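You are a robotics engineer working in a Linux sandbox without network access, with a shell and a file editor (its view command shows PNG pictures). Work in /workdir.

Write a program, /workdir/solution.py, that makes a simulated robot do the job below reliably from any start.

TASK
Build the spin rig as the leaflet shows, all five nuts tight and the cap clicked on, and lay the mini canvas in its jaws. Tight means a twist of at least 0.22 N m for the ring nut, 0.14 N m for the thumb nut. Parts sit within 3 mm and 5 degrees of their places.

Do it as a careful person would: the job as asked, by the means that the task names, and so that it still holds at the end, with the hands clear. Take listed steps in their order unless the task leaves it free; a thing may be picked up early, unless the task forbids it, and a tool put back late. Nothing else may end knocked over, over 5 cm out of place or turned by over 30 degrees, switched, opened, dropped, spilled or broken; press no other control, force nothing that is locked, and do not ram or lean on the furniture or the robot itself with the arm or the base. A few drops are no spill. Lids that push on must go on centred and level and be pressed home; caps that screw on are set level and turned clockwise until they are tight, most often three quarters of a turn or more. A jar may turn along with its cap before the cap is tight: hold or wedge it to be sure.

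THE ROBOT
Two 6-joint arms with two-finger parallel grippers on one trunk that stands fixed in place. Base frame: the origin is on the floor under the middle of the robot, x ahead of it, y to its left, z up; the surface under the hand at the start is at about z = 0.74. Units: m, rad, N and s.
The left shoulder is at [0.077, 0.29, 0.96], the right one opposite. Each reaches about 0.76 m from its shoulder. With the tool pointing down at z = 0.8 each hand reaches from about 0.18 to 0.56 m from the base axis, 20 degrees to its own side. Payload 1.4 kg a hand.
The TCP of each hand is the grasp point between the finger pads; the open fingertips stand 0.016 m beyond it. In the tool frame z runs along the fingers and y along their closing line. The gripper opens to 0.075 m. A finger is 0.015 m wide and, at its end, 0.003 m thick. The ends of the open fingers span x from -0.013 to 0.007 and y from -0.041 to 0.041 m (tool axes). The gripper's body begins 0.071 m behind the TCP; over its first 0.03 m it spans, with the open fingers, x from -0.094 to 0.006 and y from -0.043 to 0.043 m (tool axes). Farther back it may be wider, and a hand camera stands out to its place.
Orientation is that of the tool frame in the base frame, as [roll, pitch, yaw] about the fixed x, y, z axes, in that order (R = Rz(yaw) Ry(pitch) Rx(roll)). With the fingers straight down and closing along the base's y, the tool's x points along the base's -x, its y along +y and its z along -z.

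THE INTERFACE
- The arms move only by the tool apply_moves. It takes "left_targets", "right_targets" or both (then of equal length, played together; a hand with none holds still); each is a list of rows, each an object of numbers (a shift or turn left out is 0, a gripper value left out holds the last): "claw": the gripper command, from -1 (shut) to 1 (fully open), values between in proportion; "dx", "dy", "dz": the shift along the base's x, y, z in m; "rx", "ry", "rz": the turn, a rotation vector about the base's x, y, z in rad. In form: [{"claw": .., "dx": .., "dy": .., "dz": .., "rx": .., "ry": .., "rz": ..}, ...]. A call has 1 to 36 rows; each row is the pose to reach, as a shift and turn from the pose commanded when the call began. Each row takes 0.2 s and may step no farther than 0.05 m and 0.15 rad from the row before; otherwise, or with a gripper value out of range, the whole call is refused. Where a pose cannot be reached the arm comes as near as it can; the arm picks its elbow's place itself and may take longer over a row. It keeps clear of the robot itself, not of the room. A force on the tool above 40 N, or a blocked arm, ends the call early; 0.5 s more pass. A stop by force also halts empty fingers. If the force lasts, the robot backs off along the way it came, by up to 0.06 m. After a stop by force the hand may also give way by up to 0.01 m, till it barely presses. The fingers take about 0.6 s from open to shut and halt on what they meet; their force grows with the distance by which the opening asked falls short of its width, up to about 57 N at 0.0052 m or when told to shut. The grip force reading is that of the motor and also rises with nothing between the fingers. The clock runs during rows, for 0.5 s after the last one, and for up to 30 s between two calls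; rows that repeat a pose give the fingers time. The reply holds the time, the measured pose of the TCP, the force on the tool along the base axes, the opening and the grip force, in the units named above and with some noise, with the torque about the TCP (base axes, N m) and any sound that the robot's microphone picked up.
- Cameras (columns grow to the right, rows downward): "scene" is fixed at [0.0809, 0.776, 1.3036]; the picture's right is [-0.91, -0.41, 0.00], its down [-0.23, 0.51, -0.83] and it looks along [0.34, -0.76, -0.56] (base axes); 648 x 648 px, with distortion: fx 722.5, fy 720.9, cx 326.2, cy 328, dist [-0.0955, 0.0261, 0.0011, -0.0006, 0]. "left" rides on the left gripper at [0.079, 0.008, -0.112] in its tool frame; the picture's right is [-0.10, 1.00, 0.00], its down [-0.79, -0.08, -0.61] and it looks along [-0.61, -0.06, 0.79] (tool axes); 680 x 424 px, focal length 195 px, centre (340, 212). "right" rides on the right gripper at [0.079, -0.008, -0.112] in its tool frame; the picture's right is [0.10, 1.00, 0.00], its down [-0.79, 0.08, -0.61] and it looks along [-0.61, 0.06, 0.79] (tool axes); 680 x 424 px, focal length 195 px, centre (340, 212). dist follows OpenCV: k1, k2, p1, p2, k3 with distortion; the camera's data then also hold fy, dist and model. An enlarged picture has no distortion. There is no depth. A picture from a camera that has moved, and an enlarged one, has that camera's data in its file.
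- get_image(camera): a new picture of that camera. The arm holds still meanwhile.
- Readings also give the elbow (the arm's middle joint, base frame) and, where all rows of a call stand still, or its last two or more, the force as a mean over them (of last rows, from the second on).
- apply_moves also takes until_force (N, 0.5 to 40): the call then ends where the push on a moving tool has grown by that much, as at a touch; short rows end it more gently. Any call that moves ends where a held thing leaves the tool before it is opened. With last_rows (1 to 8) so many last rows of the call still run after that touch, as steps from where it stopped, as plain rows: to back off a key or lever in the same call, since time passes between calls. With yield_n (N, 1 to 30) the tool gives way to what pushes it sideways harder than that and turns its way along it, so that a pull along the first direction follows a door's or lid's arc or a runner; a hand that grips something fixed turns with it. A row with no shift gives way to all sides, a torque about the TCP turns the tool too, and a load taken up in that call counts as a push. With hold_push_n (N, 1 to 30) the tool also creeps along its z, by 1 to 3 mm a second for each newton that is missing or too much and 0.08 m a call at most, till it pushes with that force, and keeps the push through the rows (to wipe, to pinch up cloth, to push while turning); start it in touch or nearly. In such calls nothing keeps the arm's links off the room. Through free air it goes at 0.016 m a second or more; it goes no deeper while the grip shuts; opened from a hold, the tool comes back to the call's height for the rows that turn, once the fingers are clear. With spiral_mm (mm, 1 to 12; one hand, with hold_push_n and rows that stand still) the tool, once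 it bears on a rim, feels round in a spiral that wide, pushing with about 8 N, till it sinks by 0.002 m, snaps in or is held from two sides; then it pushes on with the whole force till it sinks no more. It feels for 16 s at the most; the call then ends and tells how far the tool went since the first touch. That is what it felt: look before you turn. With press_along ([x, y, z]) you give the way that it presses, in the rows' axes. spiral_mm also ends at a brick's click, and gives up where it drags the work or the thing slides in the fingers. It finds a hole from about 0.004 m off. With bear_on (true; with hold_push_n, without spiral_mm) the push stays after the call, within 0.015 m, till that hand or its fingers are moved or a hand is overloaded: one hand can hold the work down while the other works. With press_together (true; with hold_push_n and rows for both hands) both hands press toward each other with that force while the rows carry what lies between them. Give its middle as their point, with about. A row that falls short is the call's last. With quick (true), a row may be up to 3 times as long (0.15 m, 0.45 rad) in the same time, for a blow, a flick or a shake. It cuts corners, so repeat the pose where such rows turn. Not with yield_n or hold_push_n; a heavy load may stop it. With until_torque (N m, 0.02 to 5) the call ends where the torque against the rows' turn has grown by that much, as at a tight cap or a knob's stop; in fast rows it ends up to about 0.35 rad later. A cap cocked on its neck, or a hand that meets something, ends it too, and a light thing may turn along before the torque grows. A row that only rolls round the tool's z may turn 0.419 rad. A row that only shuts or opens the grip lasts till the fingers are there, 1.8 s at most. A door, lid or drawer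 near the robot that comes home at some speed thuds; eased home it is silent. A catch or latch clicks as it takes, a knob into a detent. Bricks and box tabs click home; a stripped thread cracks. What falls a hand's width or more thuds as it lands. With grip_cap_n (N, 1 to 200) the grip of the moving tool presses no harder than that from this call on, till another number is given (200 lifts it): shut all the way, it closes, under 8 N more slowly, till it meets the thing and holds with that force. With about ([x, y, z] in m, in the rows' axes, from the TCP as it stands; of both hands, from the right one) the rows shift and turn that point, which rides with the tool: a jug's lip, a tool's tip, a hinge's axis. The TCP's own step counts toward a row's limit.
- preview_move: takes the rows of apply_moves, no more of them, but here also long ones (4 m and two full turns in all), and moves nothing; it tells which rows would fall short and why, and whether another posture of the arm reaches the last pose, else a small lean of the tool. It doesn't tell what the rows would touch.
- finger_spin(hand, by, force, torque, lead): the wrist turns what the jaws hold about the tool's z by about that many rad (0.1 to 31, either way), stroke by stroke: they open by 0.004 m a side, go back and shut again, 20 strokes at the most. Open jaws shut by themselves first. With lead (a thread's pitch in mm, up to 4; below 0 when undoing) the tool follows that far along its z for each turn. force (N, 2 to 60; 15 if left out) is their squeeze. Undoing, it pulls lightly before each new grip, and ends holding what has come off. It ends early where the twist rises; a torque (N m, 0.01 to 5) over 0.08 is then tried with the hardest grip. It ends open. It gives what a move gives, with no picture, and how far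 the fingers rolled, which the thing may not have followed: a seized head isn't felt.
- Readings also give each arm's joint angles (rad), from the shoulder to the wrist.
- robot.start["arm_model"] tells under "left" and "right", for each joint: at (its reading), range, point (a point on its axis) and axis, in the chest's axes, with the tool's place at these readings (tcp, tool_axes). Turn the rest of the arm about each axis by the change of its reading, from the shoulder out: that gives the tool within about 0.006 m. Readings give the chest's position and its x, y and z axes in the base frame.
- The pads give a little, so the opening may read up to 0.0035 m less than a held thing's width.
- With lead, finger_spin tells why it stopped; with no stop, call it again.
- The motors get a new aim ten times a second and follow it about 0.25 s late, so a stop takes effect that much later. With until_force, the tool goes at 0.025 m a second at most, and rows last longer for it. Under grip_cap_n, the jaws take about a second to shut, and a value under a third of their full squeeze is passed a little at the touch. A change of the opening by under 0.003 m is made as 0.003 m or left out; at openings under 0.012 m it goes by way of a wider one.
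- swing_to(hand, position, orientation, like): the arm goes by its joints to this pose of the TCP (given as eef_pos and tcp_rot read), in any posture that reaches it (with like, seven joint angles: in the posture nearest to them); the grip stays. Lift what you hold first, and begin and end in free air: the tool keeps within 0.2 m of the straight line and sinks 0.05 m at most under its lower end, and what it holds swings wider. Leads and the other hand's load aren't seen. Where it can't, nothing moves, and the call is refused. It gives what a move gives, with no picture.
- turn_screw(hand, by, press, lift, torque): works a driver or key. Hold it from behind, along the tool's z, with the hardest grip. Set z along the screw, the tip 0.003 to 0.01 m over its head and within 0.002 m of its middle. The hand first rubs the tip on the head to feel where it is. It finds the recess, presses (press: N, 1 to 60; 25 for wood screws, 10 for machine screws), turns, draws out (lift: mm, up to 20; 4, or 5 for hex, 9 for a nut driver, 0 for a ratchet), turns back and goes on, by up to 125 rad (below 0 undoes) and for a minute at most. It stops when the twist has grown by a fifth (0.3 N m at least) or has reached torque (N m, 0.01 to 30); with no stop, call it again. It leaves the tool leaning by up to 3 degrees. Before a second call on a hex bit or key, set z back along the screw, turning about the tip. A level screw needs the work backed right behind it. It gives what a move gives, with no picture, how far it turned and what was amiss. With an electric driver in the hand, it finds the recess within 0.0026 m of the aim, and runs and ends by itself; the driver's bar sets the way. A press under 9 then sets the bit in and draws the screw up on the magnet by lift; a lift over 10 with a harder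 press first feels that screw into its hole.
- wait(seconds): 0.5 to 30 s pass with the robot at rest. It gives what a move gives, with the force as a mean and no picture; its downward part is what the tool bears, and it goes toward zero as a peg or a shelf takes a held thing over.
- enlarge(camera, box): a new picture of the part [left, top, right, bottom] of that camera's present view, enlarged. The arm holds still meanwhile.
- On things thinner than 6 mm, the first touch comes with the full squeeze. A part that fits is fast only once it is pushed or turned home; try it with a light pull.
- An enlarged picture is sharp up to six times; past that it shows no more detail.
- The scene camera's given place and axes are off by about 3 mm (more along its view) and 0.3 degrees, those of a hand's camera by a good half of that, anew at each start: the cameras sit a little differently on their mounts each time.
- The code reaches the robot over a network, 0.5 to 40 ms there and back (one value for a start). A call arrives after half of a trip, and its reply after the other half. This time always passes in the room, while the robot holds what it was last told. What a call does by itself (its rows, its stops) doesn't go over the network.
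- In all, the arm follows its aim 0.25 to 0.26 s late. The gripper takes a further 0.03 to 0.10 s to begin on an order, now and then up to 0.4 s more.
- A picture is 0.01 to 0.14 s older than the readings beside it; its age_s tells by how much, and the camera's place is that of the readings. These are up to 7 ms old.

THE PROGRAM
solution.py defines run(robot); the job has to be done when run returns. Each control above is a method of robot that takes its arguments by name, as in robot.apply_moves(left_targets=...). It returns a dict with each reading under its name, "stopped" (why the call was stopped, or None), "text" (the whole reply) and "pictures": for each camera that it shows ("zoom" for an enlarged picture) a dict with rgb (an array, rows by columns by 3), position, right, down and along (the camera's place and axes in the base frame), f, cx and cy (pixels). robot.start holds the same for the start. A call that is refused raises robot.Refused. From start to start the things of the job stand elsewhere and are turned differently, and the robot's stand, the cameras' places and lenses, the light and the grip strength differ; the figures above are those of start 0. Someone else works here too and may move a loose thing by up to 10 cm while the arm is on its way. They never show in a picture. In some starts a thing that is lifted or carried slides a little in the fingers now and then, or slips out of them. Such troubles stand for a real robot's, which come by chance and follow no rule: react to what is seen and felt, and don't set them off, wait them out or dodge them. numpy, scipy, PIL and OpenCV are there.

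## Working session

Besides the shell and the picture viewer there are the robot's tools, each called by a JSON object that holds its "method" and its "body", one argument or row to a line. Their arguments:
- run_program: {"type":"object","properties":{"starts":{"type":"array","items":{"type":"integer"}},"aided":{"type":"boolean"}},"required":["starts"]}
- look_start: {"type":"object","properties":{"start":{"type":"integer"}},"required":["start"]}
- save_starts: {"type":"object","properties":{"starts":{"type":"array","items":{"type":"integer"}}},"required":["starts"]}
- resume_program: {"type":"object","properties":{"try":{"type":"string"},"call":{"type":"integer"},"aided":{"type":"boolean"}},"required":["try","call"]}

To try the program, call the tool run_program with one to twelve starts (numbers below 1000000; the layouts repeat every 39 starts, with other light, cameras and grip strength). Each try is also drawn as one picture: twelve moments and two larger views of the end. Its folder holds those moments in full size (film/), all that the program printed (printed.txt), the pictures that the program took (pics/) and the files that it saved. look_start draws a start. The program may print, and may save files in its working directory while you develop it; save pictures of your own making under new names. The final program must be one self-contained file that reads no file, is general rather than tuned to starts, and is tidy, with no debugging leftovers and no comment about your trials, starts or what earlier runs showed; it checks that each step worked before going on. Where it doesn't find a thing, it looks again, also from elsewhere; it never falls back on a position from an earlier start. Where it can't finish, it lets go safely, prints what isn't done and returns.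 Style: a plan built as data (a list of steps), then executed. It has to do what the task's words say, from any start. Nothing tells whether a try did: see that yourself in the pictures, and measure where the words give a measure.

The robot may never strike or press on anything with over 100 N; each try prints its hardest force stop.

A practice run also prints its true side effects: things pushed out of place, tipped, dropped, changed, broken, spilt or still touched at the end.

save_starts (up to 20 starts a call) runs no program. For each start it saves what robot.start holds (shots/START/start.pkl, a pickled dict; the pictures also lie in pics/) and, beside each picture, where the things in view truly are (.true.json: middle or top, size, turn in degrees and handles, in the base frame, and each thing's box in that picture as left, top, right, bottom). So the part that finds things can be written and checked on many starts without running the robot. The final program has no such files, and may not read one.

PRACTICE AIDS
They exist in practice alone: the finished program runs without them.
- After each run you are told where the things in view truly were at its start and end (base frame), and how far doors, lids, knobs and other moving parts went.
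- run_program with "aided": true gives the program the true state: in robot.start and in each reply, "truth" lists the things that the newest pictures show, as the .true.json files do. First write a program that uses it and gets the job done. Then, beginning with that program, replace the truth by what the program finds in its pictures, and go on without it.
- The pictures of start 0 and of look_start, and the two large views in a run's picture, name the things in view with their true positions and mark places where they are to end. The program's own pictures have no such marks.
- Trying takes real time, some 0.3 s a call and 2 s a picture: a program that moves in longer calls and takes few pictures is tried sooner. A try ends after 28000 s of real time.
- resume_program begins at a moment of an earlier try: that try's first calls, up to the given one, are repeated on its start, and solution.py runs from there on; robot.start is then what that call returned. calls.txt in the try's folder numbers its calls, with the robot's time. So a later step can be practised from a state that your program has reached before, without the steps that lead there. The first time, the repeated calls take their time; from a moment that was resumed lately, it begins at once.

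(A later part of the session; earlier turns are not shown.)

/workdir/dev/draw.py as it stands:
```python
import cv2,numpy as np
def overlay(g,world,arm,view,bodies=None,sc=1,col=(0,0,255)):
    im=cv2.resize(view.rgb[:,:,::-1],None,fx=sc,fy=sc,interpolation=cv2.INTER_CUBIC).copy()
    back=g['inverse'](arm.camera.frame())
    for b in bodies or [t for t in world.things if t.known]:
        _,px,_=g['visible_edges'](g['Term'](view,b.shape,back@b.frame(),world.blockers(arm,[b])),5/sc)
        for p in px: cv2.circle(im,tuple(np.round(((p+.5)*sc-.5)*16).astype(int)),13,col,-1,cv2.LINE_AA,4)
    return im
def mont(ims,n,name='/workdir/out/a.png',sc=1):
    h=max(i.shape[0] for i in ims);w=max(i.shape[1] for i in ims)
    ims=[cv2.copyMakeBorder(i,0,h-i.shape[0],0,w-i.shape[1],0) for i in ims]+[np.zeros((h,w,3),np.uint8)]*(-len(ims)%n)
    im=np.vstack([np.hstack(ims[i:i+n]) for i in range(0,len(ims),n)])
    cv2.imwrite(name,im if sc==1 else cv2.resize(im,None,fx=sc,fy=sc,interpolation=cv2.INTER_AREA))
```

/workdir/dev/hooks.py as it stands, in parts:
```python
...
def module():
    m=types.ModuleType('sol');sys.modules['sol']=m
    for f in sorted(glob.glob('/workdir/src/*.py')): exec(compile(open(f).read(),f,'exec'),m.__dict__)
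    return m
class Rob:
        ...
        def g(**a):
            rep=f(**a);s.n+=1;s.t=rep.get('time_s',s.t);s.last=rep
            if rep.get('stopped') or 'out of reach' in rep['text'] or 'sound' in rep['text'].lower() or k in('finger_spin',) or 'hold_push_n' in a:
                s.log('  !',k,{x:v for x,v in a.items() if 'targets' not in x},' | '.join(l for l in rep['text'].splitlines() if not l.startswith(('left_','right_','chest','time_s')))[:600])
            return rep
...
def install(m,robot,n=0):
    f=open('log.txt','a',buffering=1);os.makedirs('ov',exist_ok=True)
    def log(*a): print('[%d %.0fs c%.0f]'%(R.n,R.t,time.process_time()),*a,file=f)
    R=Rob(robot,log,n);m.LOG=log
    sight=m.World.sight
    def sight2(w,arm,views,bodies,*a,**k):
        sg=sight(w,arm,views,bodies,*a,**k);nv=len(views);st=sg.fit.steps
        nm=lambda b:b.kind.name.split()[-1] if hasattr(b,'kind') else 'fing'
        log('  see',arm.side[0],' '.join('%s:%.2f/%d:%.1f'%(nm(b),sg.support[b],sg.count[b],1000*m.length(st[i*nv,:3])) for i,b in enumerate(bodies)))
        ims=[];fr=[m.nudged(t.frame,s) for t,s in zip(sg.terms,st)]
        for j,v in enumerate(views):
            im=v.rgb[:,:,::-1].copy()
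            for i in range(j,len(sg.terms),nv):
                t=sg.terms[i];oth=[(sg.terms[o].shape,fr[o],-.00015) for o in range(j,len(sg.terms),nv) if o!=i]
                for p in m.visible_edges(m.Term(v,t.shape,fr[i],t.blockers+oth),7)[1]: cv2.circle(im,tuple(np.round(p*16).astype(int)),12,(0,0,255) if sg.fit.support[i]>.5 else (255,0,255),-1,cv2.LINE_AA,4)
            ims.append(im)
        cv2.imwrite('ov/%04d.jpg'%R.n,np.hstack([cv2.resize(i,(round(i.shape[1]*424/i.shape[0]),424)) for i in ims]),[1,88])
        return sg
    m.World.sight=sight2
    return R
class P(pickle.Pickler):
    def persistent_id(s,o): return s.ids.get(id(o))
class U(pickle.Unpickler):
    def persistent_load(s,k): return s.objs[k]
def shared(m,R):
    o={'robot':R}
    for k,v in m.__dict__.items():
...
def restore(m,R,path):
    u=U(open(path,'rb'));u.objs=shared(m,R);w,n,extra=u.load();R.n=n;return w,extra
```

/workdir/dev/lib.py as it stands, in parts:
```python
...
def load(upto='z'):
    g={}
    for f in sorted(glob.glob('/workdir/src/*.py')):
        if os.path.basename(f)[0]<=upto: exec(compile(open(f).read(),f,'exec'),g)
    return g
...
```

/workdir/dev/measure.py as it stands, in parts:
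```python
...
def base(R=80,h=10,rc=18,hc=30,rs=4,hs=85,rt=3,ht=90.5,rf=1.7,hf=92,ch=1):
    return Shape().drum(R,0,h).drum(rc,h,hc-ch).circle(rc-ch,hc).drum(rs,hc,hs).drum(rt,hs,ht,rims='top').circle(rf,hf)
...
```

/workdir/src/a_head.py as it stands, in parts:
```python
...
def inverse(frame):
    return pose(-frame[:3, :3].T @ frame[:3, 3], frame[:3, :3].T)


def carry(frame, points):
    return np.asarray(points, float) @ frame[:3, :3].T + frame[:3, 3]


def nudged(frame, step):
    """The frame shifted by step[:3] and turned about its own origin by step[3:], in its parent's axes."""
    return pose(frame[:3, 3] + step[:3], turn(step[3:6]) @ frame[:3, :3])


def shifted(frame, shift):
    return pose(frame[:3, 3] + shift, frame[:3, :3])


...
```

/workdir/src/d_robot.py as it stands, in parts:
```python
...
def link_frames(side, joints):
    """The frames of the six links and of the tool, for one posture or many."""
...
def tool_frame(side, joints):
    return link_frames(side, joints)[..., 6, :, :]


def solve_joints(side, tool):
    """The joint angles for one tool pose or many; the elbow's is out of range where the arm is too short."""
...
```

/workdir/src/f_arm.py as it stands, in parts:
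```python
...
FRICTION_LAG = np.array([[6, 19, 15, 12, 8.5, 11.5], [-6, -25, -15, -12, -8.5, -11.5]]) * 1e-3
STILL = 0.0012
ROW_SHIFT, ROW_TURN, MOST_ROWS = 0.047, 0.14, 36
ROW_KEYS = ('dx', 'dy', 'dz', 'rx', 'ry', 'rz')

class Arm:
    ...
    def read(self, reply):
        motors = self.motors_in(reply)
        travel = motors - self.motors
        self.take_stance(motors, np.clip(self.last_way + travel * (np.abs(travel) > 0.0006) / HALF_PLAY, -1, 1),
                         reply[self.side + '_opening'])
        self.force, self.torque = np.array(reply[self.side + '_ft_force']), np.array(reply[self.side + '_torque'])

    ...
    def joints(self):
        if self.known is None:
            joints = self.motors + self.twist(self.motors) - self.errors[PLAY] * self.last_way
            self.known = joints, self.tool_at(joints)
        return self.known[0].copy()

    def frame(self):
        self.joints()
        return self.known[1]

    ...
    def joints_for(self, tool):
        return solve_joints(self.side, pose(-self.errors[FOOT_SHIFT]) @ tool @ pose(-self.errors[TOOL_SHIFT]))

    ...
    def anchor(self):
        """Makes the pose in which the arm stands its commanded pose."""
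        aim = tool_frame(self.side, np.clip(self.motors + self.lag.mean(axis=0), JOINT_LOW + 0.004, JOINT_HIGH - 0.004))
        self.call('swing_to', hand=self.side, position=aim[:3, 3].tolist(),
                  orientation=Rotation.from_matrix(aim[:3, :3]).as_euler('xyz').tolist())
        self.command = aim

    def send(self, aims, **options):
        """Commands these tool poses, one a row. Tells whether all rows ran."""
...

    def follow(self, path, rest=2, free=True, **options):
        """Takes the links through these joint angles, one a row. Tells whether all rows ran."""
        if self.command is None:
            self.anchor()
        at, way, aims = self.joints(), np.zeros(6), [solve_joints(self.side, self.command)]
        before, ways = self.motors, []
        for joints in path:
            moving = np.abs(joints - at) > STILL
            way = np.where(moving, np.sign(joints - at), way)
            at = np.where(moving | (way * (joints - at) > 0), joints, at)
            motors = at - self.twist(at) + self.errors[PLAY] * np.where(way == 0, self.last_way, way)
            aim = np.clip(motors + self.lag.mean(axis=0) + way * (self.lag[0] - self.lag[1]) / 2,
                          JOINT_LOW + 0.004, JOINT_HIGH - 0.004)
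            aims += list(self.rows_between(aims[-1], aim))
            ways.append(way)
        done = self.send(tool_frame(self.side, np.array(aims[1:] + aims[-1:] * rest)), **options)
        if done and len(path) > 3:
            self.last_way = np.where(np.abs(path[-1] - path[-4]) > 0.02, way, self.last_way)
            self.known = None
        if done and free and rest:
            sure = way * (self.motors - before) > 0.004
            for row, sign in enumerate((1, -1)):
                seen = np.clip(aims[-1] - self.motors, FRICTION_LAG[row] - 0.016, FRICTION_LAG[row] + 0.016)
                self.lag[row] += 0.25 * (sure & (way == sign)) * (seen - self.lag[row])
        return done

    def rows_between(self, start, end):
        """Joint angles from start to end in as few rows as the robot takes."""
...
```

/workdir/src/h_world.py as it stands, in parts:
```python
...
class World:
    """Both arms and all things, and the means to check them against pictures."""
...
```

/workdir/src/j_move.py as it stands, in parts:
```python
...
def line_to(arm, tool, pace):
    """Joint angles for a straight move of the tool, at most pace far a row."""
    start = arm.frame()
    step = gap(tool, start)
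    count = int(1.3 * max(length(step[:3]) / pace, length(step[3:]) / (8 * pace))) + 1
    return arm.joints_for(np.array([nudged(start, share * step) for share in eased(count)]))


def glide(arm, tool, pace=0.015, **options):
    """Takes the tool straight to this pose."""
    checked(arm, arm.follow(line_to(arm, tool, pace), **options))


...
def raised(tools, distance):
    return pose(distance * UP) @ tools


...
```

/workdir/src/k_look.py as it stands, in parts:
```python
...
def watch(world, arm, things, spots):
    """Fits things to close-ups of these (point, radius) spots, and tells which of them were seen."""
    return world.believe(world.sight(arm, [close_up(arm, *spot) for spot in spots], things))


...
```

```bash
cd /workdir && cat runs/020_start0/log.txt; cat > dev/ov.py <<'EOF'
import sys,glob,cv2; sys.path.insert(0,'/workdir/dev')
from draw import mont
d=glob.glob('/workdir/runs/%s*'%sys.argv[1])[0];fs=sorted(glob.glob(d+'/ov/*.jpg'))
sel=[d+'/ov/%04d.jpg'%int(x) for x in sys.argv[2:]] or fs[-4:]
ims=[cv2.imread(f) for f in sel];mont(ims,1 if ims[0].shape[1]>900 else 2,sc=1 if len(ims)<=4 else .75)
EOF
python dev/ov.py 019 49 112 116 118
```

```text
[114 142s c1]   see r cage:0.95/110:0.1 base:0.82/159:0.4 washer:0.76/50:0.3
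[114 142s c1]    at [ 1.1  0.7 94.3] tilt 0.3 [-5.  -3.1  0.8] inhand [-4.9  0.  15. ]
[115 161s c1]   ! apply_moves {'hold_push_n': 8, 'spiral_mm': 4, 'press_along': [0, 0, -1]} right joints allow a turn about the tool's z of: [0.524, -3.665] | the right tool went since the first touch: [-0.0002, -0.0002, 0.0007]
[116 161s c1]   see r cage:0.82/107:0.1 base:0.83/148:3.5 washer:0.70/33:2.7
[116 161s c1]    at [ 2.3  5.2 90.9] tilt 7.4 [0.7 0.2 9.9] inhand [-4.9  0.  15.1]
[117 178s c1]   ! apply_moves {'hold_push_n': 8, 'spiral_mm': 4, 'press_along': [0, 0, -1]} right joints allow a turn about the tool's z of: [0.524, -3.665] | the right tool went since the first touch: [-0.0001, -0.0006, -0.0001]
[118 178s c1]   see r cage:0.86/108:0.0 base:0.84/140:1.2 washer:0.88/24:1.2
[118 178s c1]    at [ 1.9  4.6 91.1] tilt 7.4 [-3.9 -3.5  8.6] inhand [-4.9 -0.  15.1]
[119 195s c1]   ! apply_moves {'hold_push_n': 8, 'spiral_mm': 4, 'press_along': [0, 0, -1]} right joints allow a turn about the tool's z of: [0.524, -3.665] | the right tool went since the first touch: [-0.0001, -0.0005, -0.0001]
[120 195s c1]   see r cage:0.82/108:0.0 base:0.85/137:0.6 washer:0.92/24:0.3
[120 195s c1]    at [ 1.9  4.1 91. ] tilt 7.5 [-0.4 -1.7 11. ] inhand [-4.9  0.  15.1]
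```

View /workdir/out/a.png

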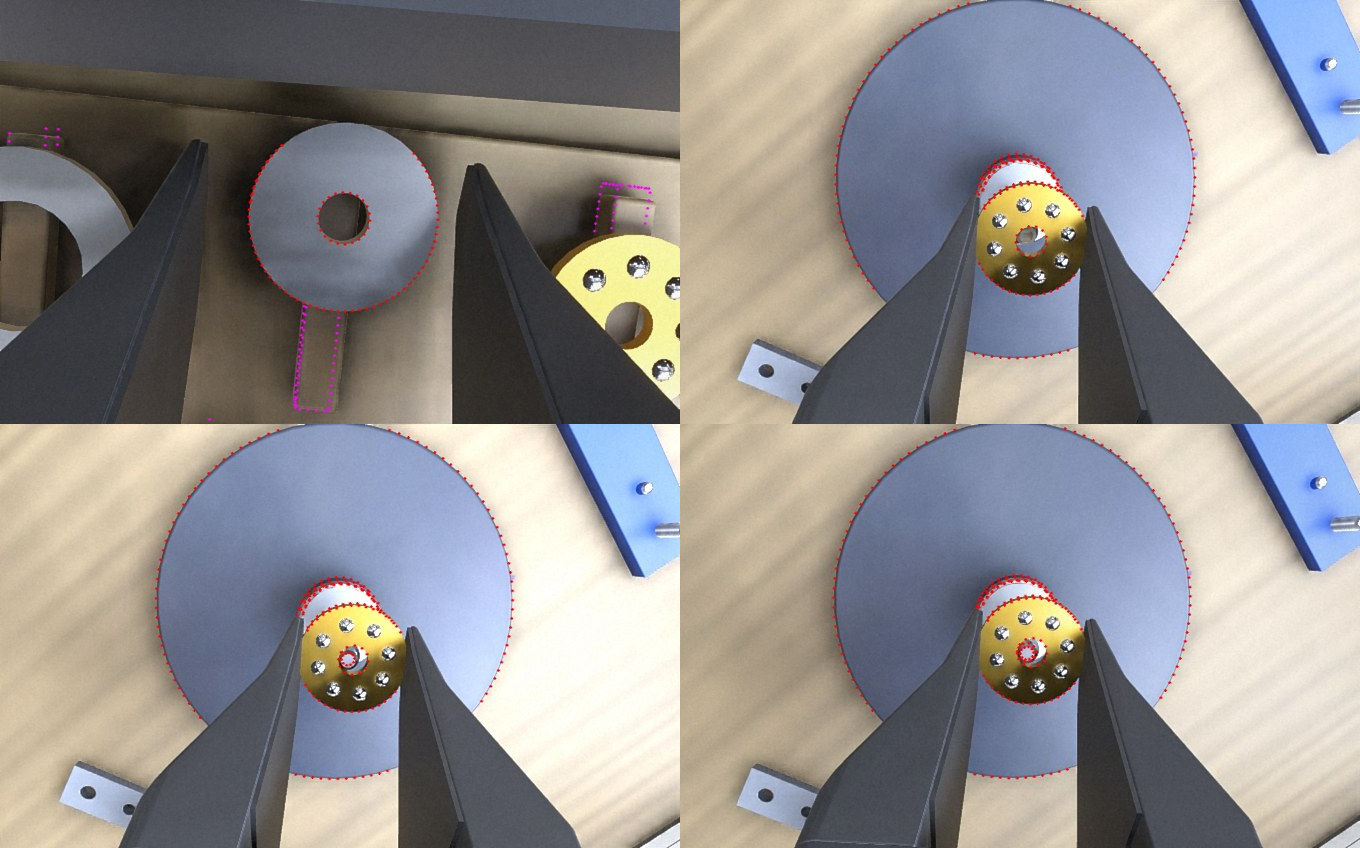

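```bash
cd /workdir && cat > dev/t_fine.py <<'EOF'
import sys; sys.path.insert(0,'/workdir/dev')
import hooks,traceback
m=hooks.module();globals().update({k:v for k,v in m.__dict__.items() if not k.startswith('__')})
def run(robot):
    R=hooks.install(m,robot);w,(t,S,h)=hooks.restore(m,R,'/workdir/runs/019_start0/state_e1.pkl');LOG=m.LOG
    try:
        a=t.parent;rng=np.random.default_rng(1)
        glide(a,raised(a.frame(),.04));q0=a.motors.copy();half=(FRICTION_LAG[0]-FRICTION_LAG[1])/2;LOG(q0,a.lag*1000)
        def go(js): a.send([tool_frame(a.side,j) for j in js]);return a.motors.copy()
        for s in (1,-1):
          for i in range(5):
            c=q0+rng.normal(0,.006,6);b=c-s*(2*half+.02)
            LOG('B',s,(go([b,b]+[b+(c-b)*x for x in (.4,.7,.9,1,1,1)])-c)*1000)
        for i in range(6):
            c=q0+rng.normal(0,.006,6)
            LOG('C',(go([c+half*x*(-1)**k for k,x in enumerate((2.2,2,1.8,1.6,1.45,1.3,1.15,1,.85,.7)) for _ in (0,1)]+[c])-c)*1000)
        for i in range(6):
            c=q0+rng.normal(0,.006,6)
            LOG('D',(go([c+half*x*(-1)**k for k,x in enumerate(np.linspace(3.5,.7,16))]+[c])-c)*1000)
        c=q0.copy();go([c-2*half-.02]*3);p=go([c]*3)
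        for i in range(14):
            c=c+.001;q=go([c]);LOG('S',(q-p)*1000,(q-c)*1000);p=q
        for d in (2,2,2,3,3,3,4,4,6,6):
            c=c+.001*d;q=go([c,c]);LOG('T',d,(q-p)*1000,(q-c)*1000);p=q
        for i in range(3):
            q=go([c]*8);LOG('W',(q-p)*1000);p=q
    except Exception: print(traceback.format_exc()[-900:])
EOF
cp dev/t_fine.py solution.py
```

```text
(no output)
```

{"method": "resume_program", "body": {
  "try": "019_start0",
  "call": 112
}}

```text
start 0: the program ran to its end; ended at 145 s after 3 calls; force stops 0; side effects: spin cage is still touched; picture: runs/021_start0/film.png
truly, at the start (base frame, m): round rig base middle [0.348, 0.043, 0.786], turned -86.0 degrees; bearing washer middle [0.2, -0.21, 0.754], turned 88.0 degrees; bearing washer middle [0.182, -0.314, 0.754], turned 91.0 degrees; ball cage middle [0.198, -0.262, 0.755], turned 88.0 degrees; splash sleeve middle [0.475, -0.167, 0.757], turned -113.0 degrees; bronze bush middle [0.322, -0.219, 0.759], turned -28.0 degrees; rig hub middle [0.364, -0.298, 0.76], turned -64.0 degrees; lower cross bar middle [0.298, 0.187, 0.753], turned -5.0 degrees; upper cross bar middle [0.357, 0.268, 0.753], turned 5.0 degrees; wide clamp washer middle [0.194, -0.368, 0.754], turned 88.0 degrees; canvas jaw middle [0.354, -0.099, 0.76], turned -158.0 degrees; canvas jaw middle [0.198, -0.091, 0.76], turned -177.0 degrees; canvas jaw middle [0.498, -0.043, 0.76], turned -104.0 degrees; canvas jaw middle [0.327, -0.42, 0.76], turned 8.0 degrees; mini canvas middle [0.57, 0.267, 0.795], turned -110.0 degrees; ring nut middle [0.478, -0.4, 0.746], turned 48.0 degrees
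truly, at the end (base frame, m): round rig base middle [0.348, 0.043, 0.786], turned -86.0 degrees; bearing washer middle [0.2, -0.21, 0.754], turned 88.0 degrees; bearing washer middle [0.348, 0.043, 0.773], turned 47.0 degrees; ball cage middle [0.354, 0.044, 0.883], turned 61.0 degrees; splash sleeve middle [0.475, -0.167, 0.757], turned -113.0 degrees; bronze bush middle [0.322, -0.219, 0.759], turned -28.0 degrees; rig hub middle [0.364, -0.298, 0.76], turned -64.0 degrees; lower cross bar middle [0.298, 0.187, 0.753], turned -5.0 degrees; upper cross bar middle [0.357, 0.268, 0.753], turned 5.0 degrees; wide clamp washer middle [0.194, -0.368, 0.754], turned 88.0 degrees; canvas jaw middle [0.354, -0.099, 0.76], turned -158.0 degrees; canvas jaw middle [0.198, -0.091, 0.76], turned -177.0 degrees; canvas jaw middle [0.498, -0.043, 0.76], turned -104.0 degrees; canvas jaw middle [0.327, -0.42, 0.76], turned 8.0 degrees; mini canvas middle [0.57, 0.267, 0.795], turned -110.0 degrees; ring nut middle [0.478, -0.4, 0.746], turned 48.0 degrees
  LOG('B',s,(go([b,b]+[b+(c-b)*x for x in (.4,.7,.9,1,1,1)])-c)*1000)
               ~~^^^^^^^^^^^^^^^^^^^^^^^^^^^^^^^^^^^^^^^^^^^^^
  File "solution.py", line 9, in go
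    def go(js): a.send([tool_frame(a.side,j) for j in js]);return a.motors.copy()
                ~~~~~~^^^^^^^^^^^^^^^^^^^^^^^^^^^^^^^^^^^^
  File "/workdir/src/f_arm.py", line 119, in send
    reply = self.call('apply_moves', **{self.side + '_targets': rows}, **options)
  File "/workdir/src/f_arm.py", line 101, in call
    reply = getattr(self.robot, name)(**arguments)
  File "/workdir/dev/hooks.py", line 18, in g
    rep=f(**a);s.n+=1;s.t=rep.get('time_s',s.t);s.last=rep
           ~~~~~~~~~~~~^^
Refused: row 1 steps farther than a row can; nothing moved
```

```bash
cd /workdir && cut -d']' -f2- runs/021_start0/log.txt
```

```text
 [ 0.7  0.8  1.2  1.2 -0.3  1.5] [[  5.7  15.2   6.2  12.2   8.1   9.3]
]
 B 1 [ -7.7 -24.4  -2.2 -12.9  -8.7 -14.3]
```

```bash
cd /workdir && python - <<'EOF'
s=open('dev/t_fine.py').read()
s=s.replace("def go(js): a.send([tool_frame(a.side,j) for j in js]);return a.motors.copy()","""def go(js):
            o=[solve_joints(a.side,a.command)]
            for j in js: o+=list(a.rows_between(o[-1],j))
            a.send(tool_frame(a.side,np.array(o[1:])));return a.motors.copy()""")
open('dev/t_fine.py','w').write(s)
EOF
cp dev/t_fine.py solution.py
```

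```text
(no output)
```

{"method": "resume_program", "body": {
  "try": "019_start0",
  "call": 112
}}

```text
start 0: the program ran to its end; ended at 275 s after 52 calls; force stops 0; side effects: spin cage is still touched; picture: runs/022_start0/film.png
truly, at the start (base frame, m): round rig base middle [0.348, 0.043, 0.786], turned -86.0 degrees; bearing washer middle [0.2, -0.21, 0.754], turned 88.0 degrees; bearing washer middle [0.182, -0.314, 0.754], turned 91.0 degrees; ball cage middle [0.198, -0.262, 0.755], turned 88.0 degrees; splash sleeve middle [0.475, -0.167, 0.757], turned -113.0 degrees; bronze bush middle [0.322, -0.219, 0.759], turned -28.0 degrees; rig hub middle [0.364, -0.298, 0.76], turned -64.0 degrees; lower cross bar middle [0.298, 0.187, 0.753], turned -5.0 degrees; upper cross bar middle [0.357, 0.268, 0.753], turned 5.0 degrees; wide clamp washer middle [0.194, -0.368, 0.754], turned 88.0 degrees; canvas jaw middle [0.354, -0.099, 0.76], turned -158.0 degrees; canvas jaw middle [0.198, -0.091, 0.76], turned -177.0 degrees; canvas jaw middle [0.498, -0.043, 0.76], turned -104.0 degrees; canvas jaw middle [0.327, -0.42, 0.76], turned 8.0 degrees; mini canvas middle [0.57, 0.267, 0.795], turned -110.0 degrees; ring nut middle [0.478, -0.4, 0.746], turned 48.0 degrees
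truly, at the end (base frame, m): round rig base middle [0.348, 0.043, 0.786], turned -86.0 degrees; bearing washer middle [0.2, -0.21, 0.754], turned 88.0 degrees; bearing washer middle [0.348, 0.043, 0.773], turned 47.0 degrees; ball cage middle [0.321, 0.037, 0.852], turned 61.0 degrees; splash sleeve middle [0.475, -0.167, 0.757], turned -113.0 degrees; bronze bush middle [0.322, -0.219, 0.759], turned -28.0 degrees; rig hub middle [0.364, -0.298, 0.76], turned -64.0 degrees; lower cross bar middle [0.298, 0.187, 0.753], turned -5.0 degrees; upper cross bar middle [0.357, 0.268, 0.753], turned 5.0 degrees; wide clamp washer middle [0.194, -0.368, 0.754], turned 88.0 degrees; canvas jaw middle [0.354, -0.099, 0.76], turned -158.0 degrees; canvas jaw middle [0.198, -0.091, 0.76], turned -177.0 degrees; canvas jaw middle [0.498, -0.043, 0.76], turned -104.0 degrees; canvas jaw middle [0.327, -0.42, 0.76], turned 8.0 degrees; mini canvas middle [0.57, 0.267, 0.795], turned -110.0 degrees; ring nut middle [0.478, -0.4, 0.746], turned 48.0 degrees
```

```bash
cd /workdir && cut -d']' -f2- runs/022_start0/log.txt | tr -s ' '
```

```text
 [ 0.7 0.8 1.2 1.2 -0.3 1.5] [[ 5.7 15.2 6.2 12.2 8.1 9.3]
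]
 B 1 [ -9. -30.7 6.7 -14.9 -6.6 -11. ]
 B 1 [-10.1 -24.8 -3.8 -11.2 -7.7 -12.6]
 B 1 [ -5.1 -24.9 1.6 -16.8 -8.5 -8.8]
 B 1 [ -7.8 -11.6 -19.4 -2.8 -10.7 -14. ]
 B 1 [ -7.6 -20.3 -8.7 -7.9 -10.7 -11.1]
 B -1 [ 4.9 23.7 21.6 11.1 17.2 12.7]
 B -1 [ 3. 27.4 18. 6.2 17.1 5.3]
 B -1 [ 4.2 29.1 15.2 3. 14.1 8.8]
 B -1 [ 2.3 25.5 25.1 3.5 14.6 9.3]
 B -1 [ 6.6 25.2 15.4 3.5 16.6 9.8]
 C [ 3.1 7. 1.5 -3. 5.4 3.3]
 C [ -4.2 9.4 -15.7 9.9 4.9 -3.2]
 C [-3.3 8. -3.1 -0.7 3.9 -6.8]
 C [ 0. 9.1 8.5 -4.1 2.3 -1.3]
 C [ -2.3 8.1 -10.7 9.6 2.7 -0.2]
 C [-2.7 5.1 0.8 -0.7 4.7 -3.1]
 D [-0.3 4.8 10.2 -1.9 4.1 0. ]
 D [-2.6 6.6 -1. -0.6 3.9 1.4]
 D [-2.5 4.7 9.1 -7.1 6.2 -0.1]
 D [-1.9 10. 1. -1.5 4.6 0.1]
 D [-6.2 5.2 -3.1 3. 4.8 -1.8]
 D [ 3.2 2.4 10.1 -6.6 4. 0.8]
 S [-0.2 -0.5 4.2 -0.1 0.3 0.5] [ -6.4 -11.6 -6.6 -9.7 -11.9 -11. ]
 S [ 0.1 -0.3 10. -0.6 0.8 0.8] [ -7.2 -13. 2.4 -11.3 -12.1 -11.2]
 S [ 0.5 -2. 4.3 -2.7 2. 0.6] [ -7.7 -15.9 5.6 -15. -11.1 -11.6]
 S [ 1.5 1.1 -0.3 1.8 0.2 0.6] [ -7.2 -15.8 4.4 -14.2 -11.9 -12. ]
 S [ 0.7 0.9 -1.5 1.1 0.1 -1.4] [ -7.5 -15.9 1.8 -14.1 -12.8 -14.4]
 S [ 4.8 -1.5 2.4 2.8 5.1 9.9] [ -3.7 -18.4 3.2 -12.3 -8.7 -5.5]
 S [ 0.5 -0. -0.8 0.4 2. 0.6] [ -4.2 -19.4 1.5 -12.8 -7.7 -5.9]
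 S [-0.3 0.5 -0.2 4.7 -1.6 -0.1] [ -5.6 -20. 0.2 -9.2 -10.4 -7. ]
 S [ 0.4 0.5 -0.9 0.3 -0. 0.4] [ -6.2 -20.4 -1.7 -9.9 -11.4 -7.6]
 S [-0. -0.5 1.6 -1.1 0. -0. ] [ -7.2 -21.9 -1.1 -12. -12.4 -8.6]
 S [ 3.2 0.2 -0.6 1.1 7.1 -0.8] [ -5.1 -22.7 -2.7 -11.9 -6.3 -10.4]
 S [ 3. 0.4 -0.3 -0.3 1.9 3. ] [ -3. -23.3 -4. -13.2 -5.4 -8.4]
 S [-0.4 5.7 3.4 0.7 -1.4 2. ] [ -4.4 -18.6 -1.5 -13.5 -7.8 -7.4]
 S [0. 0. 0. 0. 0. 0.] [ -5.4 -19.6 -2.5 -14.5 -8.8 -8.4]
 T 2 [ 2.2 0.7 8.4 3.5 0.8 -1.1] [ -5.3 -20.9 3.9 -12.9 -10. -11.6]
 T 2 [5.8 4.3 0.7 1.6 6.3 1.8] [ -1.5 -18.6 2.5 -13.3 -5.7 -11.7]
 T 2 [ 0.2 0.6 -1.2 2. 0.6 7.3] [ -3.3 -20. -0.6 -13.4 -7.1 -6.4]
 T 3 [3.9 5.9 3.8 5.1 4.7 0.2] [ -2.4 -17.1 0.1 -11.2 -5.4 -9.2]
 T 3 [ 0.9 -0.3 7.6 -0.9 0.2 0.7] [ -4.5 -20.4 4.7 -15.1 -8.2 -11.4]
 T 3 [ 3.8 1.8 -1.1 7.2 4.2 1.5] [ -3.7 -21.5 0.6 -11. -7. -12.9]
 T 4 [ 2.5 5.5 1.8 2.5 2.1 11. ] [ -5.2 -20. -1.6 -12.5 -8.9 -6. ]
 T 4 [ 5. 4.2 -2.9 7.5 2.9 2.4] [ -4.2 -19.8 -8.5 -9. -10. -7.6]
 T 6 [5.5 6.1 3.3 5.2 8.7 4.8] [ -4.7 -19.7 -11.3 -9.8 -7.3 -8.8]
 T 6 [7.5 3.8 7.1 4. 8. 7.9] [ -3.2 -21.9 -10.2 -11.9 -5.3 -6.9]
 W [ 0.1 -1.3 2.6 -2.4 0.9 0.6]
 W [0. 0. 0. 0. 0. 0.]
 W [ 0.1 -0.3 0.6 -0.3 -0. 0.1]
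```

```bash
cd /workdir && cat > /tmp/a.py <<'EOF'
import sys,re,pickle; sys.path.insert(0,'/workdir/dev')
import hooks,numpy as np
m=hooks.module()
class R: pass
w,_=hooks.restore(m,R(),'runs/019_start0/state_e1.pkl');a=w.arms[1]
q0=m.solve_joints('right',m.raised(m.tool_frame('right',a.motors),.04));T0=m.tool_frame('right',q0)
c,s=np.cos(q0[0]),np.sin(q0[0]);Rz=np.array([[c,s,0],[-s,c,0],[0,0,1]])
for l in open('runs/022_start0/log.txt'):
    r=re.match(r'\[.*?\] ([BCDST]).*\[(.*)\]',l)
    if r:
        d=np.array(r[2].split(),float)/1000;g=m.gap(m.tool_frame('right',q0+d),T0)
        print(r[1],Rz@g[:3]*1000,Rz@g[3:]*1000)
st=pickle.load(open('shots/0/start.pkl','rb'));print(st['right_eef_pos'],st['right_tcp_rot'],st['right_joint angles'])
EOF
python /tmp/a.py | tr -s ' '
```

```text
B [ 3.9 -3.1 11.9] [ 6.7 -42.6 1.2]
B [ 5.5 -3.5 12. ] [ 7.8 -44.1 1.6]
B [ 5. -1.1 10.8] [ 8.6 -43.1 3. ]
B [ 6.5 -2. 10.6] [ 10.9 -38.5 5.1]
B [ 5.5 -1.9 11.6] [ 10.8 -40.7 2.5]
B [-10.1 -0.3 -16.2] [-18.2 60.5 -5.8]
B [ -8.5 -1.1 -17. ] [-17.5 53.3 -0.8]
B [ -7.1 -0.2 -16.9] [-14.8 50.1 -3.1]
B [ -9.4 -1.1 -17.7] [-15.3 57.1 -5.4]
B [ -7.1 0.5 -15.6] [-17.4 47.2 -1.5]
C [-0.4 0.6 -3.9] [-5.6 6.6 0.3]
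C [ 1.5 -2.6 -0.6] [-4.7 2.6 -0.9]
C [ 0.4 -2. -3. ] [-3.6 2. 3.3]
C [-2.1 -0.3 -6.1] [-2.2 13.1 1.3]
C [ 0.3 -1.4 -1. ] [-2.7 6.9 -2. ]
C [-0.3 -1.9 -2.8] [-4.5 4.2 0.5]
D [-2.6 -0.7 -4.8] [-4.1 13.1 -0.1]
D [ 0.2 -1.7 -2.9] [-4. 5.5 -3.7]
D [-1. -2. -4.8] [-6.2 6.7 -2.1]
D [-0.5 -1.5 -4.9] [-4.6 9.5 -1.8]
D [ 0.3 -3.4 -1.9] [-4.7 4.5 -4.3]
D [-1.7 0.8 -3.8] [-4. 6.2 2.6]
S [ 4.7 -1.2 7.5] [ 12.1 -31.6 3.6]
S [ 3. -1.5 6. ] [ 12.4 -25.7 2.9]
S [ 3.2 -1.9 6.3] [ 11.4 -29.2 2.8]
S [ 3.2 -1.6 6.6] [ 12.2 -29.7 3.7]
S [ 3.8 -1.6 7.4] [ 13.1 -33.1 5.6]
S [ 3.2 -0.4 7.7] [ 8.8 -29.4 1.2]
S [ 3.9 -0.8 8.4] [ 7.8 -32.7 1.1]
S [ 3.5 -1. 9.3] [ 10.5 -31.4 0.7]
S [ 4.2 -1.2 10. ] [ 11.5 -34.6 0.6]
S [ 4.7 -1.5 10.6] [ 12.5 -37.9 0.5]
S [ 4.8 -1.4 10.7] [ 6.5 -40.8 4.5]
S [ 5.4 -0.6 11.2] [ 5.5 -43.3 4.8]
S [ 4.7 -0.9 8.8] [ 7.9 -36.1 2.3]
S [ 5.3 -1.2 9.6] [ 8.9 -39.4 2.3]
T [ 3.2 -1. 8.7] [ 10.3 -33.8 5.3]
T [3.1 0.1 7.7] [ 6. -33.3 9.3]
T [ 4.5 -0.5 9.1] [ 7.2 -36.2 2.5]
T [ 3.4 -0.3 7.6] [ 5.6 -31.3 6.1]
T [ 3.4 -0.9 8.1] [ 8.5 -34.6 6. ]
T [ 3.5 -0.7 9.5] [ 7.3 -36.2 8.2]
T [ 4.7 -1.1 9.6] [ 9. -36.1 0.2]
T [ 5.5 -0.5 11.3] [ 10.1 -39.9 2.7]
T [ 6.4 -1.1 11.7] [ 7.4 -43.8 3.4]
T [ 6.6 -0.7 12.1] [ 5.4 -46.3 3.2]
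[0.3092, -0.1197, 0.9863] [3.133, -0.006, -3.128] [0.548, 0.279, 0.0, 1.482, 1.381, 1.56, 0.536]
```

```bash
cd /workdir && python - <<'EOF'
s=open('dev/hooks.py').read()
s=s.replace("    m.World.sight=sight2\n","""    m.World.sight=sight2
    follow=m.Arm.follow;lf=open('lags.txt','a',buffering=1)
    def follow2(a,path,*x,**k):
        b=a.motors;done=follow(a,path,*x,**k)
        if done and k.get('free',True): print(a.side,len(path),*np.round(np.r_[a.motors,a.motors-b,m.solve_joints(a.side,a.command)-a.motors,path[-1]-path[max(-4,-len(path))],a.joints()-path[-1]],4),file=lf)
        return done
    m.Arm.follow=follow2
""")
open('dev/hooks.py','w').write(s)
EOF
cat > dev/t_sw.py <<'EOF'
import sys; sys.path.insert(0,'/workdir/dev')
import hooks,traceback
m=hooks.module();globals().update({k:v for k,v in m.__dict__.items() if not k.startswith('__')})
def run(robot):
    R=hooks.install(m,robot);w,(t,S,h)=hooks.restore(m,R,'/workdir/runs/019_start0/state_e1.pkl');LOG=m.LOG
    try:
        a=t.parent;base=w.one(BASE);rig=[x for x in w.things if x.fitted];rng=np.random.default_rng(2)
        tool=lambda z,x=0,y=0:shifted(base.frame()@S,(x*MM,y*MM,(z-35)*MM))@inverse(t.local)
        at=lambda:(t.frame()[:3,3]-base.frame()[:3,3])*1000
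        def obs(): watch(w,a,[t]+rig,[(carry(base.frame(),(0,0,.06)),.075)])
        for depth,amp in ((3,2),(3,4),(6,2),(6,4),(6,7),(10,5))*3:
            an=rng.uniform(0,7);e=1.3*np.array([np.cos(an),np.sin(an)])
            glide(a,tool(100,*e),.006);glide(a,tool(90,*e),.004);obs()
            a.follow(line_to(a,tool(86-depth,*e),.003),free=False);o=[at()]
            for k in range(4):
                if o[-1][2]<85: break
                an=rng.uniform(0,7) if k==0 else an+1.1;d=amp*np.array([np.cos(an),np.sin(an)])
                a.follow(a.joints_for(np.array([tool(86-depth,*(d*s)) for s in np.sin(np.arange(1,13)*np.pi/6)])),rest=0,free=False);o.append(at())
            LOG('TRY',depth,amp,len(o)-1,*o)
    except Exception: print(traceback.format_exc()[-900:])
EOF
cp dev/t_sw.py solution.py
```

```text
(no output)
```

{"method": "resume_program", "body": {
  "try": "019_start0",
  "call": 112
}}

```text
start 0: the program ran to its end; ended at 306 s after 96 calls; force stops 0; side effects: spin cage is still touched; picture: runs/023_start0/film.png
truly, at the start (base frame, m): round rig base middle [0.348, 0.043, 0.786], turned -86.0 degrees; bearing washer middle [0.2, -0.21, 0.754], turned 88.0 degrees; bearing washer middle [0.182, -0.314, 0.754], turned 91.0 degrees; ball cage middle [0.198, -0.262, 0.755], turned 88.0 degrees; splash sleeve middle [0.475, -0.167, 0.757], turned -113.0 degrees; bronze bush middle [0.322, -0.219, 0.759], turned -28.0 degrees; rig hub middle [0.364, -0.298, 0.76], turned -64.0 degrees; lower cross bar middle [0.298, 0.187, 0.753], turned -5.0 degrees; upper cross bar middle [0.357, 0.268, 0.753], turned 5.0 degrees; wide clamp washer middle [0.194, -0.368, 0.754], turned 88.0 degrees; canvas jaw middle [0.354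, -0.099, 0.76], turned -158.0 degrees; canvas jaw middle [0.198, -0.091, 0.76], turned -177.0 degrees; canvas jaw middle [0.498, -0.043, 0.76], turned -104.0 degrees; canvas jaw middle [0.327, -0.42, 0.76], turned 8.0 degrees; mini canvas middle [0.57, 0.267, 0.795], turned -110.0 degrees; ring nut middle [0.478, -0.4, 0.746], turned 48.0 degrees
truly, at the end (base frame, m): round rig base middle [0.348, 0.043, 0.786], turned -86.0 degrees; bearing washer middle [0.2, -0.21, 0.754], turned 88.0 degrees; bearing washer middle [0.348, 0.043, 0.772], turned 47.0 degrees; ball cage middle [0.347, 0.043, 0.829], turned 61.0 degrees; splash sleeve middle [0.475, -0.167, 0.757], turned -113.0 degrees; bronze bush middle [0.322, -0.219, 0.759], turned -28.0 degrees; rig hub middle [0.364, -0.298, 0.76], turned -64.0 degrees; lower cross bar middle [0.298, 0.187, 0.753], turned -5.0 degrees; upper cross bar middle [0.357, 0.268, 0.753], turned 5.0 degrees; wide clamp washer middle [0.194, -0.368, 0.754], turned 88.0 degrees; canvas jaw middle [0.354, -0.099, 0.76], turned -158.0 degrees; canvas jaw middle [0.198, -0.091, 0.76], turned -177.0 degrees; canvas jaw middle [0.498, -0.043, 0.76], turned -104.0 degrees; canvas jaw middle [0.327, -0.42, 0.76], turned 8.0 degrees; mini canvas middle [0.57, 0.267, 0.795], turned -110.0 degrees; ring nut middle [0.478, -0.4, 0.746], turned 48.0 degrees
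```

```bash
cd /workdir && grep TRY runs/023_start0/log.txt | cut -d']' -f2- | tr -s ' '
```

```text
 TRY 3 2 1 [ 0.2 2. 89.4] [-1.3 0.5 84.8]
 TRY 3 4 4 [ 3.2 0.7 90.5] [ 2.1 1.5 89.4] [ 2.1 3.1 90.3] [ 2.5 3.3 91.1] [ 2.8 3.4 91.3]
 TRY 6 2 0 [ 1.3 0.8 84.4]
 TRY 6 4 0 [ 2. -0.1 84.3]
 TRY 6 7 4 [ 1.2 3.3 90.5] [ 3. 4.1 90.2] [ 0.4 3.2 89.2] [ 2.3 4.3 91. ] [ 1.8 3.6 90.5]
 TRY 10 5 4 [-0.6 4.4 89.9] [ 1.8 4.8 90.7] [ 1.7 4.1 89.4] [ 1.4 3.9 89.1] [ 0.7 4.6 89.1]
 TRY 3 2 0 [ 0.1 -0.1 84.6]
 TRY 3 4 4 [ 1.9 3.9 89.9] [ 2. 3.9 90.5] [ 1.5 2.2 90.4] [ 1.2 2.9 90. ] [ 1.9 2.2 89.8]
 TRY 6 2 3 [-2.8 -0.4 90. ] [-2.9 0.8 90.2] [-2.3 0.8 90.3] [ 0.4 1.4 84.2]
 TRY 6 4 0 [-0.2 -0.2 82.1]
 TRY 6 7 0 [ 1.5 0.7 84.4]
 TRY 10 5 0 [-1.2 -0.1 84. ]
 TRY 3 2 0 [-1.2 0.1 84.5]
 TRY 3 4 0 [ 1.1 1. 84.5]
 TRY 6 2 4 [-1.4 2. 89.9] [-1.1 2. 89.9] [-1. 1.8 90. ] [-1. 1.6 89.5] [ 0.3 2.5 90. ]
 TRY 6 4 0 [ 1.6 0.1 84.3]
 TRY 6 7 0 [ 1.2 -0.1 84.2]
 TRY 10 5 0 [-0.6 0.8 84.2]
```

```bash
cd /workdir && head -c 700 shots/0/pics/000_right.true.json; echo; cat > dev/t_kp.py <<'EOF'
import sys; sys.path.insert(0,'/workdir/dev')
import hooks,traceback,pickle
m=hooks.module();globals().update({k:v for k,v in m.__dict__.items() if not k.startswith('__')})
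def run(robot):
    R=hooks.install(m,robot);w,(t,S,h)=hooks.restore(m,R,'/workdir/runs/019_start0/state_e1.pkl');LOG=m.LOG
    try:
        a=t.parent;base=w.one(BASE);rig=[x for x in w.things if x.fitted];rng=np.random.default_rng(2)
        tool=lambda z,x=0,y=0:shifted(base.frame()@S,(x*MM,y*MM,(z-35)*MM))@inverse(t.local)
        at=lambda:(t.frame()[:3,3]-base.frame()[:3,3])*1000
        def obs():
            p=at();watch(w,a,[t]+rig,[(carry(base.frame(),(0,0,.06)),.075)])
            tr=[np.array(x['centre'])*1000 for x in R.last.get('truth',{}).get('things',[]) if x['name']=='ball cage'] if isinstance(R.last.get('truth'),dict) else [np.array(x['centre'])*1000 for x in R.last.get('truth',[]) if x['name']=='ball cage']
            LOG('AT',p,at(),tr,a.force,t.local[:3,3]*1000)
        D=[]
        def rec(): D.append((a.motors.copy(),solve_joints(a.side,a.command),a.force,a.torque))
        for z in (100,94,91,88,85,82,79,76):
            a.follow(line_to(a,tool(z,1,0),.003),free=False);obs();rec()
        for i in range(24):
            a.follow(line_to(a,nudged(tool(80),np.r_[rng.normal(0,.005,2),0,rng.normal(0,.02,3)]),.004),rest=4,free=False);rec()
            if i%3==0: obs()
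        pickle.dump(D,open('kp.pkl','wb'))
    except Exception: print(traceback.format_exc()[-900:])
EOF
cp dev/t_kp.py solution.py
```

```text
{"time_s": 0.0, "things": [{"name": "round rig base", "centre": [0.348, 0.043, 0.786], "size": [0.16, 0.16, 0.092], "yaw": -86.0, "tilt": 0, "foot_top_z": [0.74, 0.832], "box": [371, 113, 457, 196]}, {"name": "bearing washer", "centre": [0.2, -0.21, 0.754], "size": [0.032, 0.032, 0.005], "yaw": 88.0, "tilt": 0, "foot_top_z": [0.752, 0.757], "box": [260, 3, 288, 39]}, {"name": "bearing washer", "centre": [0.182, -0.314, 0.754], "size": [0.032, 0.032, 0.005], "yaw": 91.0, "tilt": 0, "foot_top_z": [0.752, 0.757]}, {"name": "ball cage", "centre": [0.198, -0.262, 0.755], "size": [0.032, 0.032, 0.006], "yaw": 88.0, "tilt": 0, "foot_top_z": [0.752, 0.758], "box": [214, 0, 244, 28]}, {"name": "splas
```

{"method": "resume_program", "body": {
  "try": "019_start0",
  "call": 112,
  "aided": true
}}

```text
start 0: the program ran to its end; ended at 202 s after 48 calls; force stops 0; side effects: spin cage is still touched; picture: runs/024_start0/film.png
truly, at the start (base frame, m): round rig base middle [0.348, 0.043, 0.786], turned -86.0 degrees; bearing washer middle [0.2, -0.21, 0.754], turned 88.0 degrees; bearing washer middle [0.182, -0.314, 0.754], turned 91.0 degrees; ball cage middle [0.198, -0.262, 0.755], turned 88.0 degrees; splash sleeve middle [0.475, -0.167, 0.757], turned -113.0 degrees; bronze bush middle [0.322, -0.219, 0.759], turned -28.0 degrees; rig hub middle [0.364, -0.298, 0.76], turned -64.0 degrees; lower cross bar middle [0.298, 0.187, 0.753], turned -5.0 degrees; upper cross bar middle [0.357, 0.268, 0.753], turned 5.0 degrees; wide clamp washer middle [0.194, -0.368, 0.754], turned 88.0 degrees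; canvas jaw middle [0.354, -0.099, 0.76], turned -158.0 degrees; canvas jaw middle [0.198, -0.091, 0.76], turned -177.0 degrees; canvas jaw middle [0.498, -0.043, 0.76], turned -104.0 degrees; canvas jaw middle [0.327, -0.42, 0.76], turned 8.0 degrees; mini canvas middle [0.57, 0.267, 0.795], turned -110.0 degrees; ring nut middle [0.478, -0.4, 0.746], turned 48.0 degrees
truly, at the end (base frame, m): round rig base middle [0.348, 0.043, 0.786], turned -86.0 degrees; bearing washer middle [0.2, -0.21, 0.754], turned 88.0 degrees; bearing washer middle [0.348, 0.043, 0.773], turned 47.0 degrees; ball cage middle [0.348, 0.043, 0.823], turned 61.0 degrees; splash sleeve middle [0.475, -0.167, 0.757], turned -113.0 degrees; bronze bush middle [0.322, -0.219, 0.759], turned -28.0 degrees; rig hub middle [0.364, -0.298, 0.76], turned -64.0 degrees; lower cross bar middle [0.298, 0.187, 0.753], turned -5.0 degrees; upper cross bar middle [0.357, 0.268, 0.753], turned 5.0 degrees; wide clamp washer middle [0.194, -0.368, 0.754], turned 88.0 degrees; canvas jaw middle [0.354, -0.099, 0.76], turned -158.0 degrees; canvas jaw middle [0.198, -0.091, 0.76], turned -177.0 degrees; canvas jaw middle [0.498, -0.043, 0.76], turned -104.0 degrees; canvas jaw middle [0.327, -0.42, 0.76], turned 8.0 degrees; mini canvas middle [0.57, 0.267, 0.795], turned -110.0 degrees; ring nut middle [0.478, -0.4, 0.746], turned 48.0 degrees
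```

```bash
cd /workdir && grep AT runs/024_start0/log.txt | cut -d']' -f2- | tr -s ' '; cat > /tmp/a.py <<'EOF'
import sys,re,pickle; sys.path.insert(0,'/workdir/dev')
import hooks,numpy as np
m=hooks.module();np.set_printoptions(precision=3)
D=pickle.load(open('runs/024_start0/kp.pkl','rb'));T=[];E=[]
for q,c,F,M in D:
    f=m.link_frames('right',q);ax=np.array([f[i,:3,a] for i,a in enumerate(m.JOINT_AXES)])
    T.append(np.cross(ax,f[6,:3,3]-f[:6,:3,3])@F+ax@M);E.append(c-q)
T=np.array(T);E=np.array(E)
for j in range(6):
    p=np.polyfit(E[:,j],T[:,j],1);print(j,p,np.std(T[:,j]-np.polyval(p,E[:,j])),np.std(E[:,j]))
EOF
python /tmp/a.py
```

```text
 AT [ 0.2 -1.2 96.1] [-0.1 -0.8 96.1] [array([347., 43., 840.])] [-0.3 -0.1 -3. ] [-4.9 0. 15. ]
 AT [ 1.5 0.1 93.5] [ 1.3 0.2 93.5] [array([348., 44., 838.])] [5.6 4.2 0.1] [-4.9 0. 15.1]
 AT [ 1.7 0.9 91.4] [ 2. 0.8 91.6] [array([349., 44., 836.])] [0.6 0.5 0.1] [-4.9 0. 15.1]
 AT [ 1.9 0.5 89.6] [ 1.9 0.7 89.7] [array([349., 44., 834.])] [ 0. -0.6 2.7] [-4.9 -0. 15.1]
 AT [ 2.2 0.8 88.3] [ 1.9 0.7 88.1] [array([349., 44., 833.])] [0.2 0.9 1.9] [-4.9 -0. 15.1]
 AT [ 1.6 0.8 85.6] [ 1.8 0.7 85.7] [array([349., 44., 830.])] [-1.4 -0.6 0.8] [-4.9 -0. 15.1]
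 AT [ 1.7 0.9 84.5] [ 1.7 0.8 84.5] [array([349., 44., 829.])] [-0.8 -0.4 3.6] [-4.9 -0. 15.1]
 AT [-0.3 2.1 84.2] [ 1.3 1.2 84.5] [array([349., 44., 829.])] [-1.2 -1.2 3.9] [-5. -0. 15.1]
 AT [ 2.3 0.3 84.9] [ 1.5 0.9 84.9] [array([348., 44., 829.])] [7.2 4.9 1.1] [-5. -0. 15.1]
 AT [ 1.9 0.7 84.4] [ 1.8 -0.2 84.3] [array([349., 43., 829.])] [ 2.7 -0.7 2.2] [-5. -0. 15.1]
 AT [ 2.5 -0.5 84.7] [ 2.1 0.2 84.8] [array([349., 43., 829.])] [-1.2 1.1 2.3] [-5. -0. 15.1]
 AT [ 1.6 0.9 85. ] [ 1.4 1.3 85. ] [array([348., 44., 830.])] [4.9 4.3 0.9] [-5. -0. 15.1]
 AT [ 1.6 0.8 84.2] [ 1.5 1. 84.6] [array([349., 44., 829.])] [5.7 5.6 1.5] [-5. -0. 15.1]
 AT [-0.6 -0.4 75.2] [ 0.4 -0.1 75. ] [array([348., 43., 819.])] [ 7.7 5.2 -2.3] [-5. -0. 15.1]
 AT [ 1.8 -0.2 80.8] [ 0.9 -0.3 80.7] [array([348., 43., 825.])] [-5.4 -0.2 -1.3] [-5. -0. 15.1]
 AT [ 1.4 -0. 81. ] [ 0.8 -0.3 80.9] [array([348., 43., 826.])] [-9. -4.3 -0.8] [-5. -0. 15.1]
0 [-71.852   0.042] 0.7899063014489285 0.00976937413656036
1 [ 3.776 -0.252] 0.9212941770474715 0.021727104193329884
2 [-114.849    0.369] 1.0391333644045577 0.013411626381962053
3 [-19.457  -0.182] 1.3276005315902355 0.022575908751336943
4 [-2.058 -0.047] 0.21028299251442564 0.015281680601620272
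5 [-13.541   0.034] 0.27090704955903055 0.012367176567882693
```

```bash
cd /workdir && python - <<'EOF'
s=open('src/f_arm.py').read()
s=s.replace('''    def follow(self, path, rest=2, free=True, **options):
        """Takes the links through these joint angles, one a row. Tells whether all rows ran."""
        if self.command is None:
            self.anchor()
        at, way, aims = self.joints(), np.zeros(6), [solve_joints(self.side, self.command)]
''','''    def bend_for(self, force, point):
        """How far the motors must be aimed beyond their places to push with this force at a point."""
        frames = link_frames(self.side, self.joints())
        return np.array([np.cross(frames[i, :3, axis], point - frames[i, :3, 3]) @ force for i, axis in enumerate(JOINT_AXES)]) / STIFFNESS

    def follow(self, path, rest=2, free=True, bend=np.zeros(6), **options):
        """Takes the links through these joint angles, one a row. Tells whether all rows ran."""
        if self.command is None:
            self.anchor()
        at, way, aims = self.joints(), np.sign(bend) * (np.abs(bend) > STILL), [solve_joints(self.side, self.command)]
''')
s=s.replace("aim = np.clip(motors + self.lag.mean(axis=0) + way","aim = np.clip(motors + bend + self.lag.mean(axis=0) + way")
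s=s.replace("STILL = 0.0012\n","STILL = 0.0012\nSTIFFNESS = np.array([80.0, 80.0, 80.0, 10.0, 10.0, 10.0])\n")
open('src/f_arm.py','w').write(s)
EOF
cat > dev/t_sw.py <<'EOF'
import sys; sys.path.insert(0,'/workdir/dev')
import hooks,traceback
m=hooks.module();globals().update({k:v for k,v in m.__dict__.items() if not k.startswith('__')})
def run(robot):
    R=hooks.install(m,robot);w,(t,S,h)=hooks.restore(m,R,'/workdir/runs/019_start0/state_e1.pkl');LOG=m.LOG
    try:
        a=t.parent;base=w.one(BASE);rig=[x for x in w.things if x.fitted];rng=np.random.default_rng(2)
        tool=lambda z,x=0,y=0:shifted(base.frame()@S,((x+.4)*MM,y*MM,(z-35-1.4)*MM))@inverse(t.local)
        at=lambda:(t.frame()[:3,3]-base.frame()[:3,3])*1000+(-.4,0,1.4)
        def obs(): watch(w,a,[t]+rig,[(carry(base.frame(),(0,0,.06)),.075)])
        for F,amp in ((1,2),(1,4),(2,2),(2,4),(2,7),(4,5))*3:
            an=rng.uniform(0,7);e=1.3*np.array([np.cos(an),np.sin(an)])
            glide(a,tool(100,*e),.006);glide(a,tool(94,*e),.004);obs()
            a.follow(line_to(a,tool(85,*e),.003),free=False);o=[at()]
            for k in range(4):
                if o[-1][2]<84.5: break
                an=rng.uniform(0,7) if k==0 else an+1.1;d=amp*np.array([np.cos(an),np.sin(an)]);z=92 if o[-1][2]>90.5 else 86
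                a.follow(a.joints_for(np.array([tool(z,*(d*s)) for s in np.sin(np.arange(1,13)*np.pi/6)])),rest=0,free=False,bend=a.bend_for(-F*UP,t.frame()[:3,3]));o.append(at())
            LOG('TRY',F,amp,len(o)-1,*o)
    except Exception: print(traceback.format_exc()[-900:])
EOF
cp dev/t_sw.py solution.py
```

```text
(no output)
```

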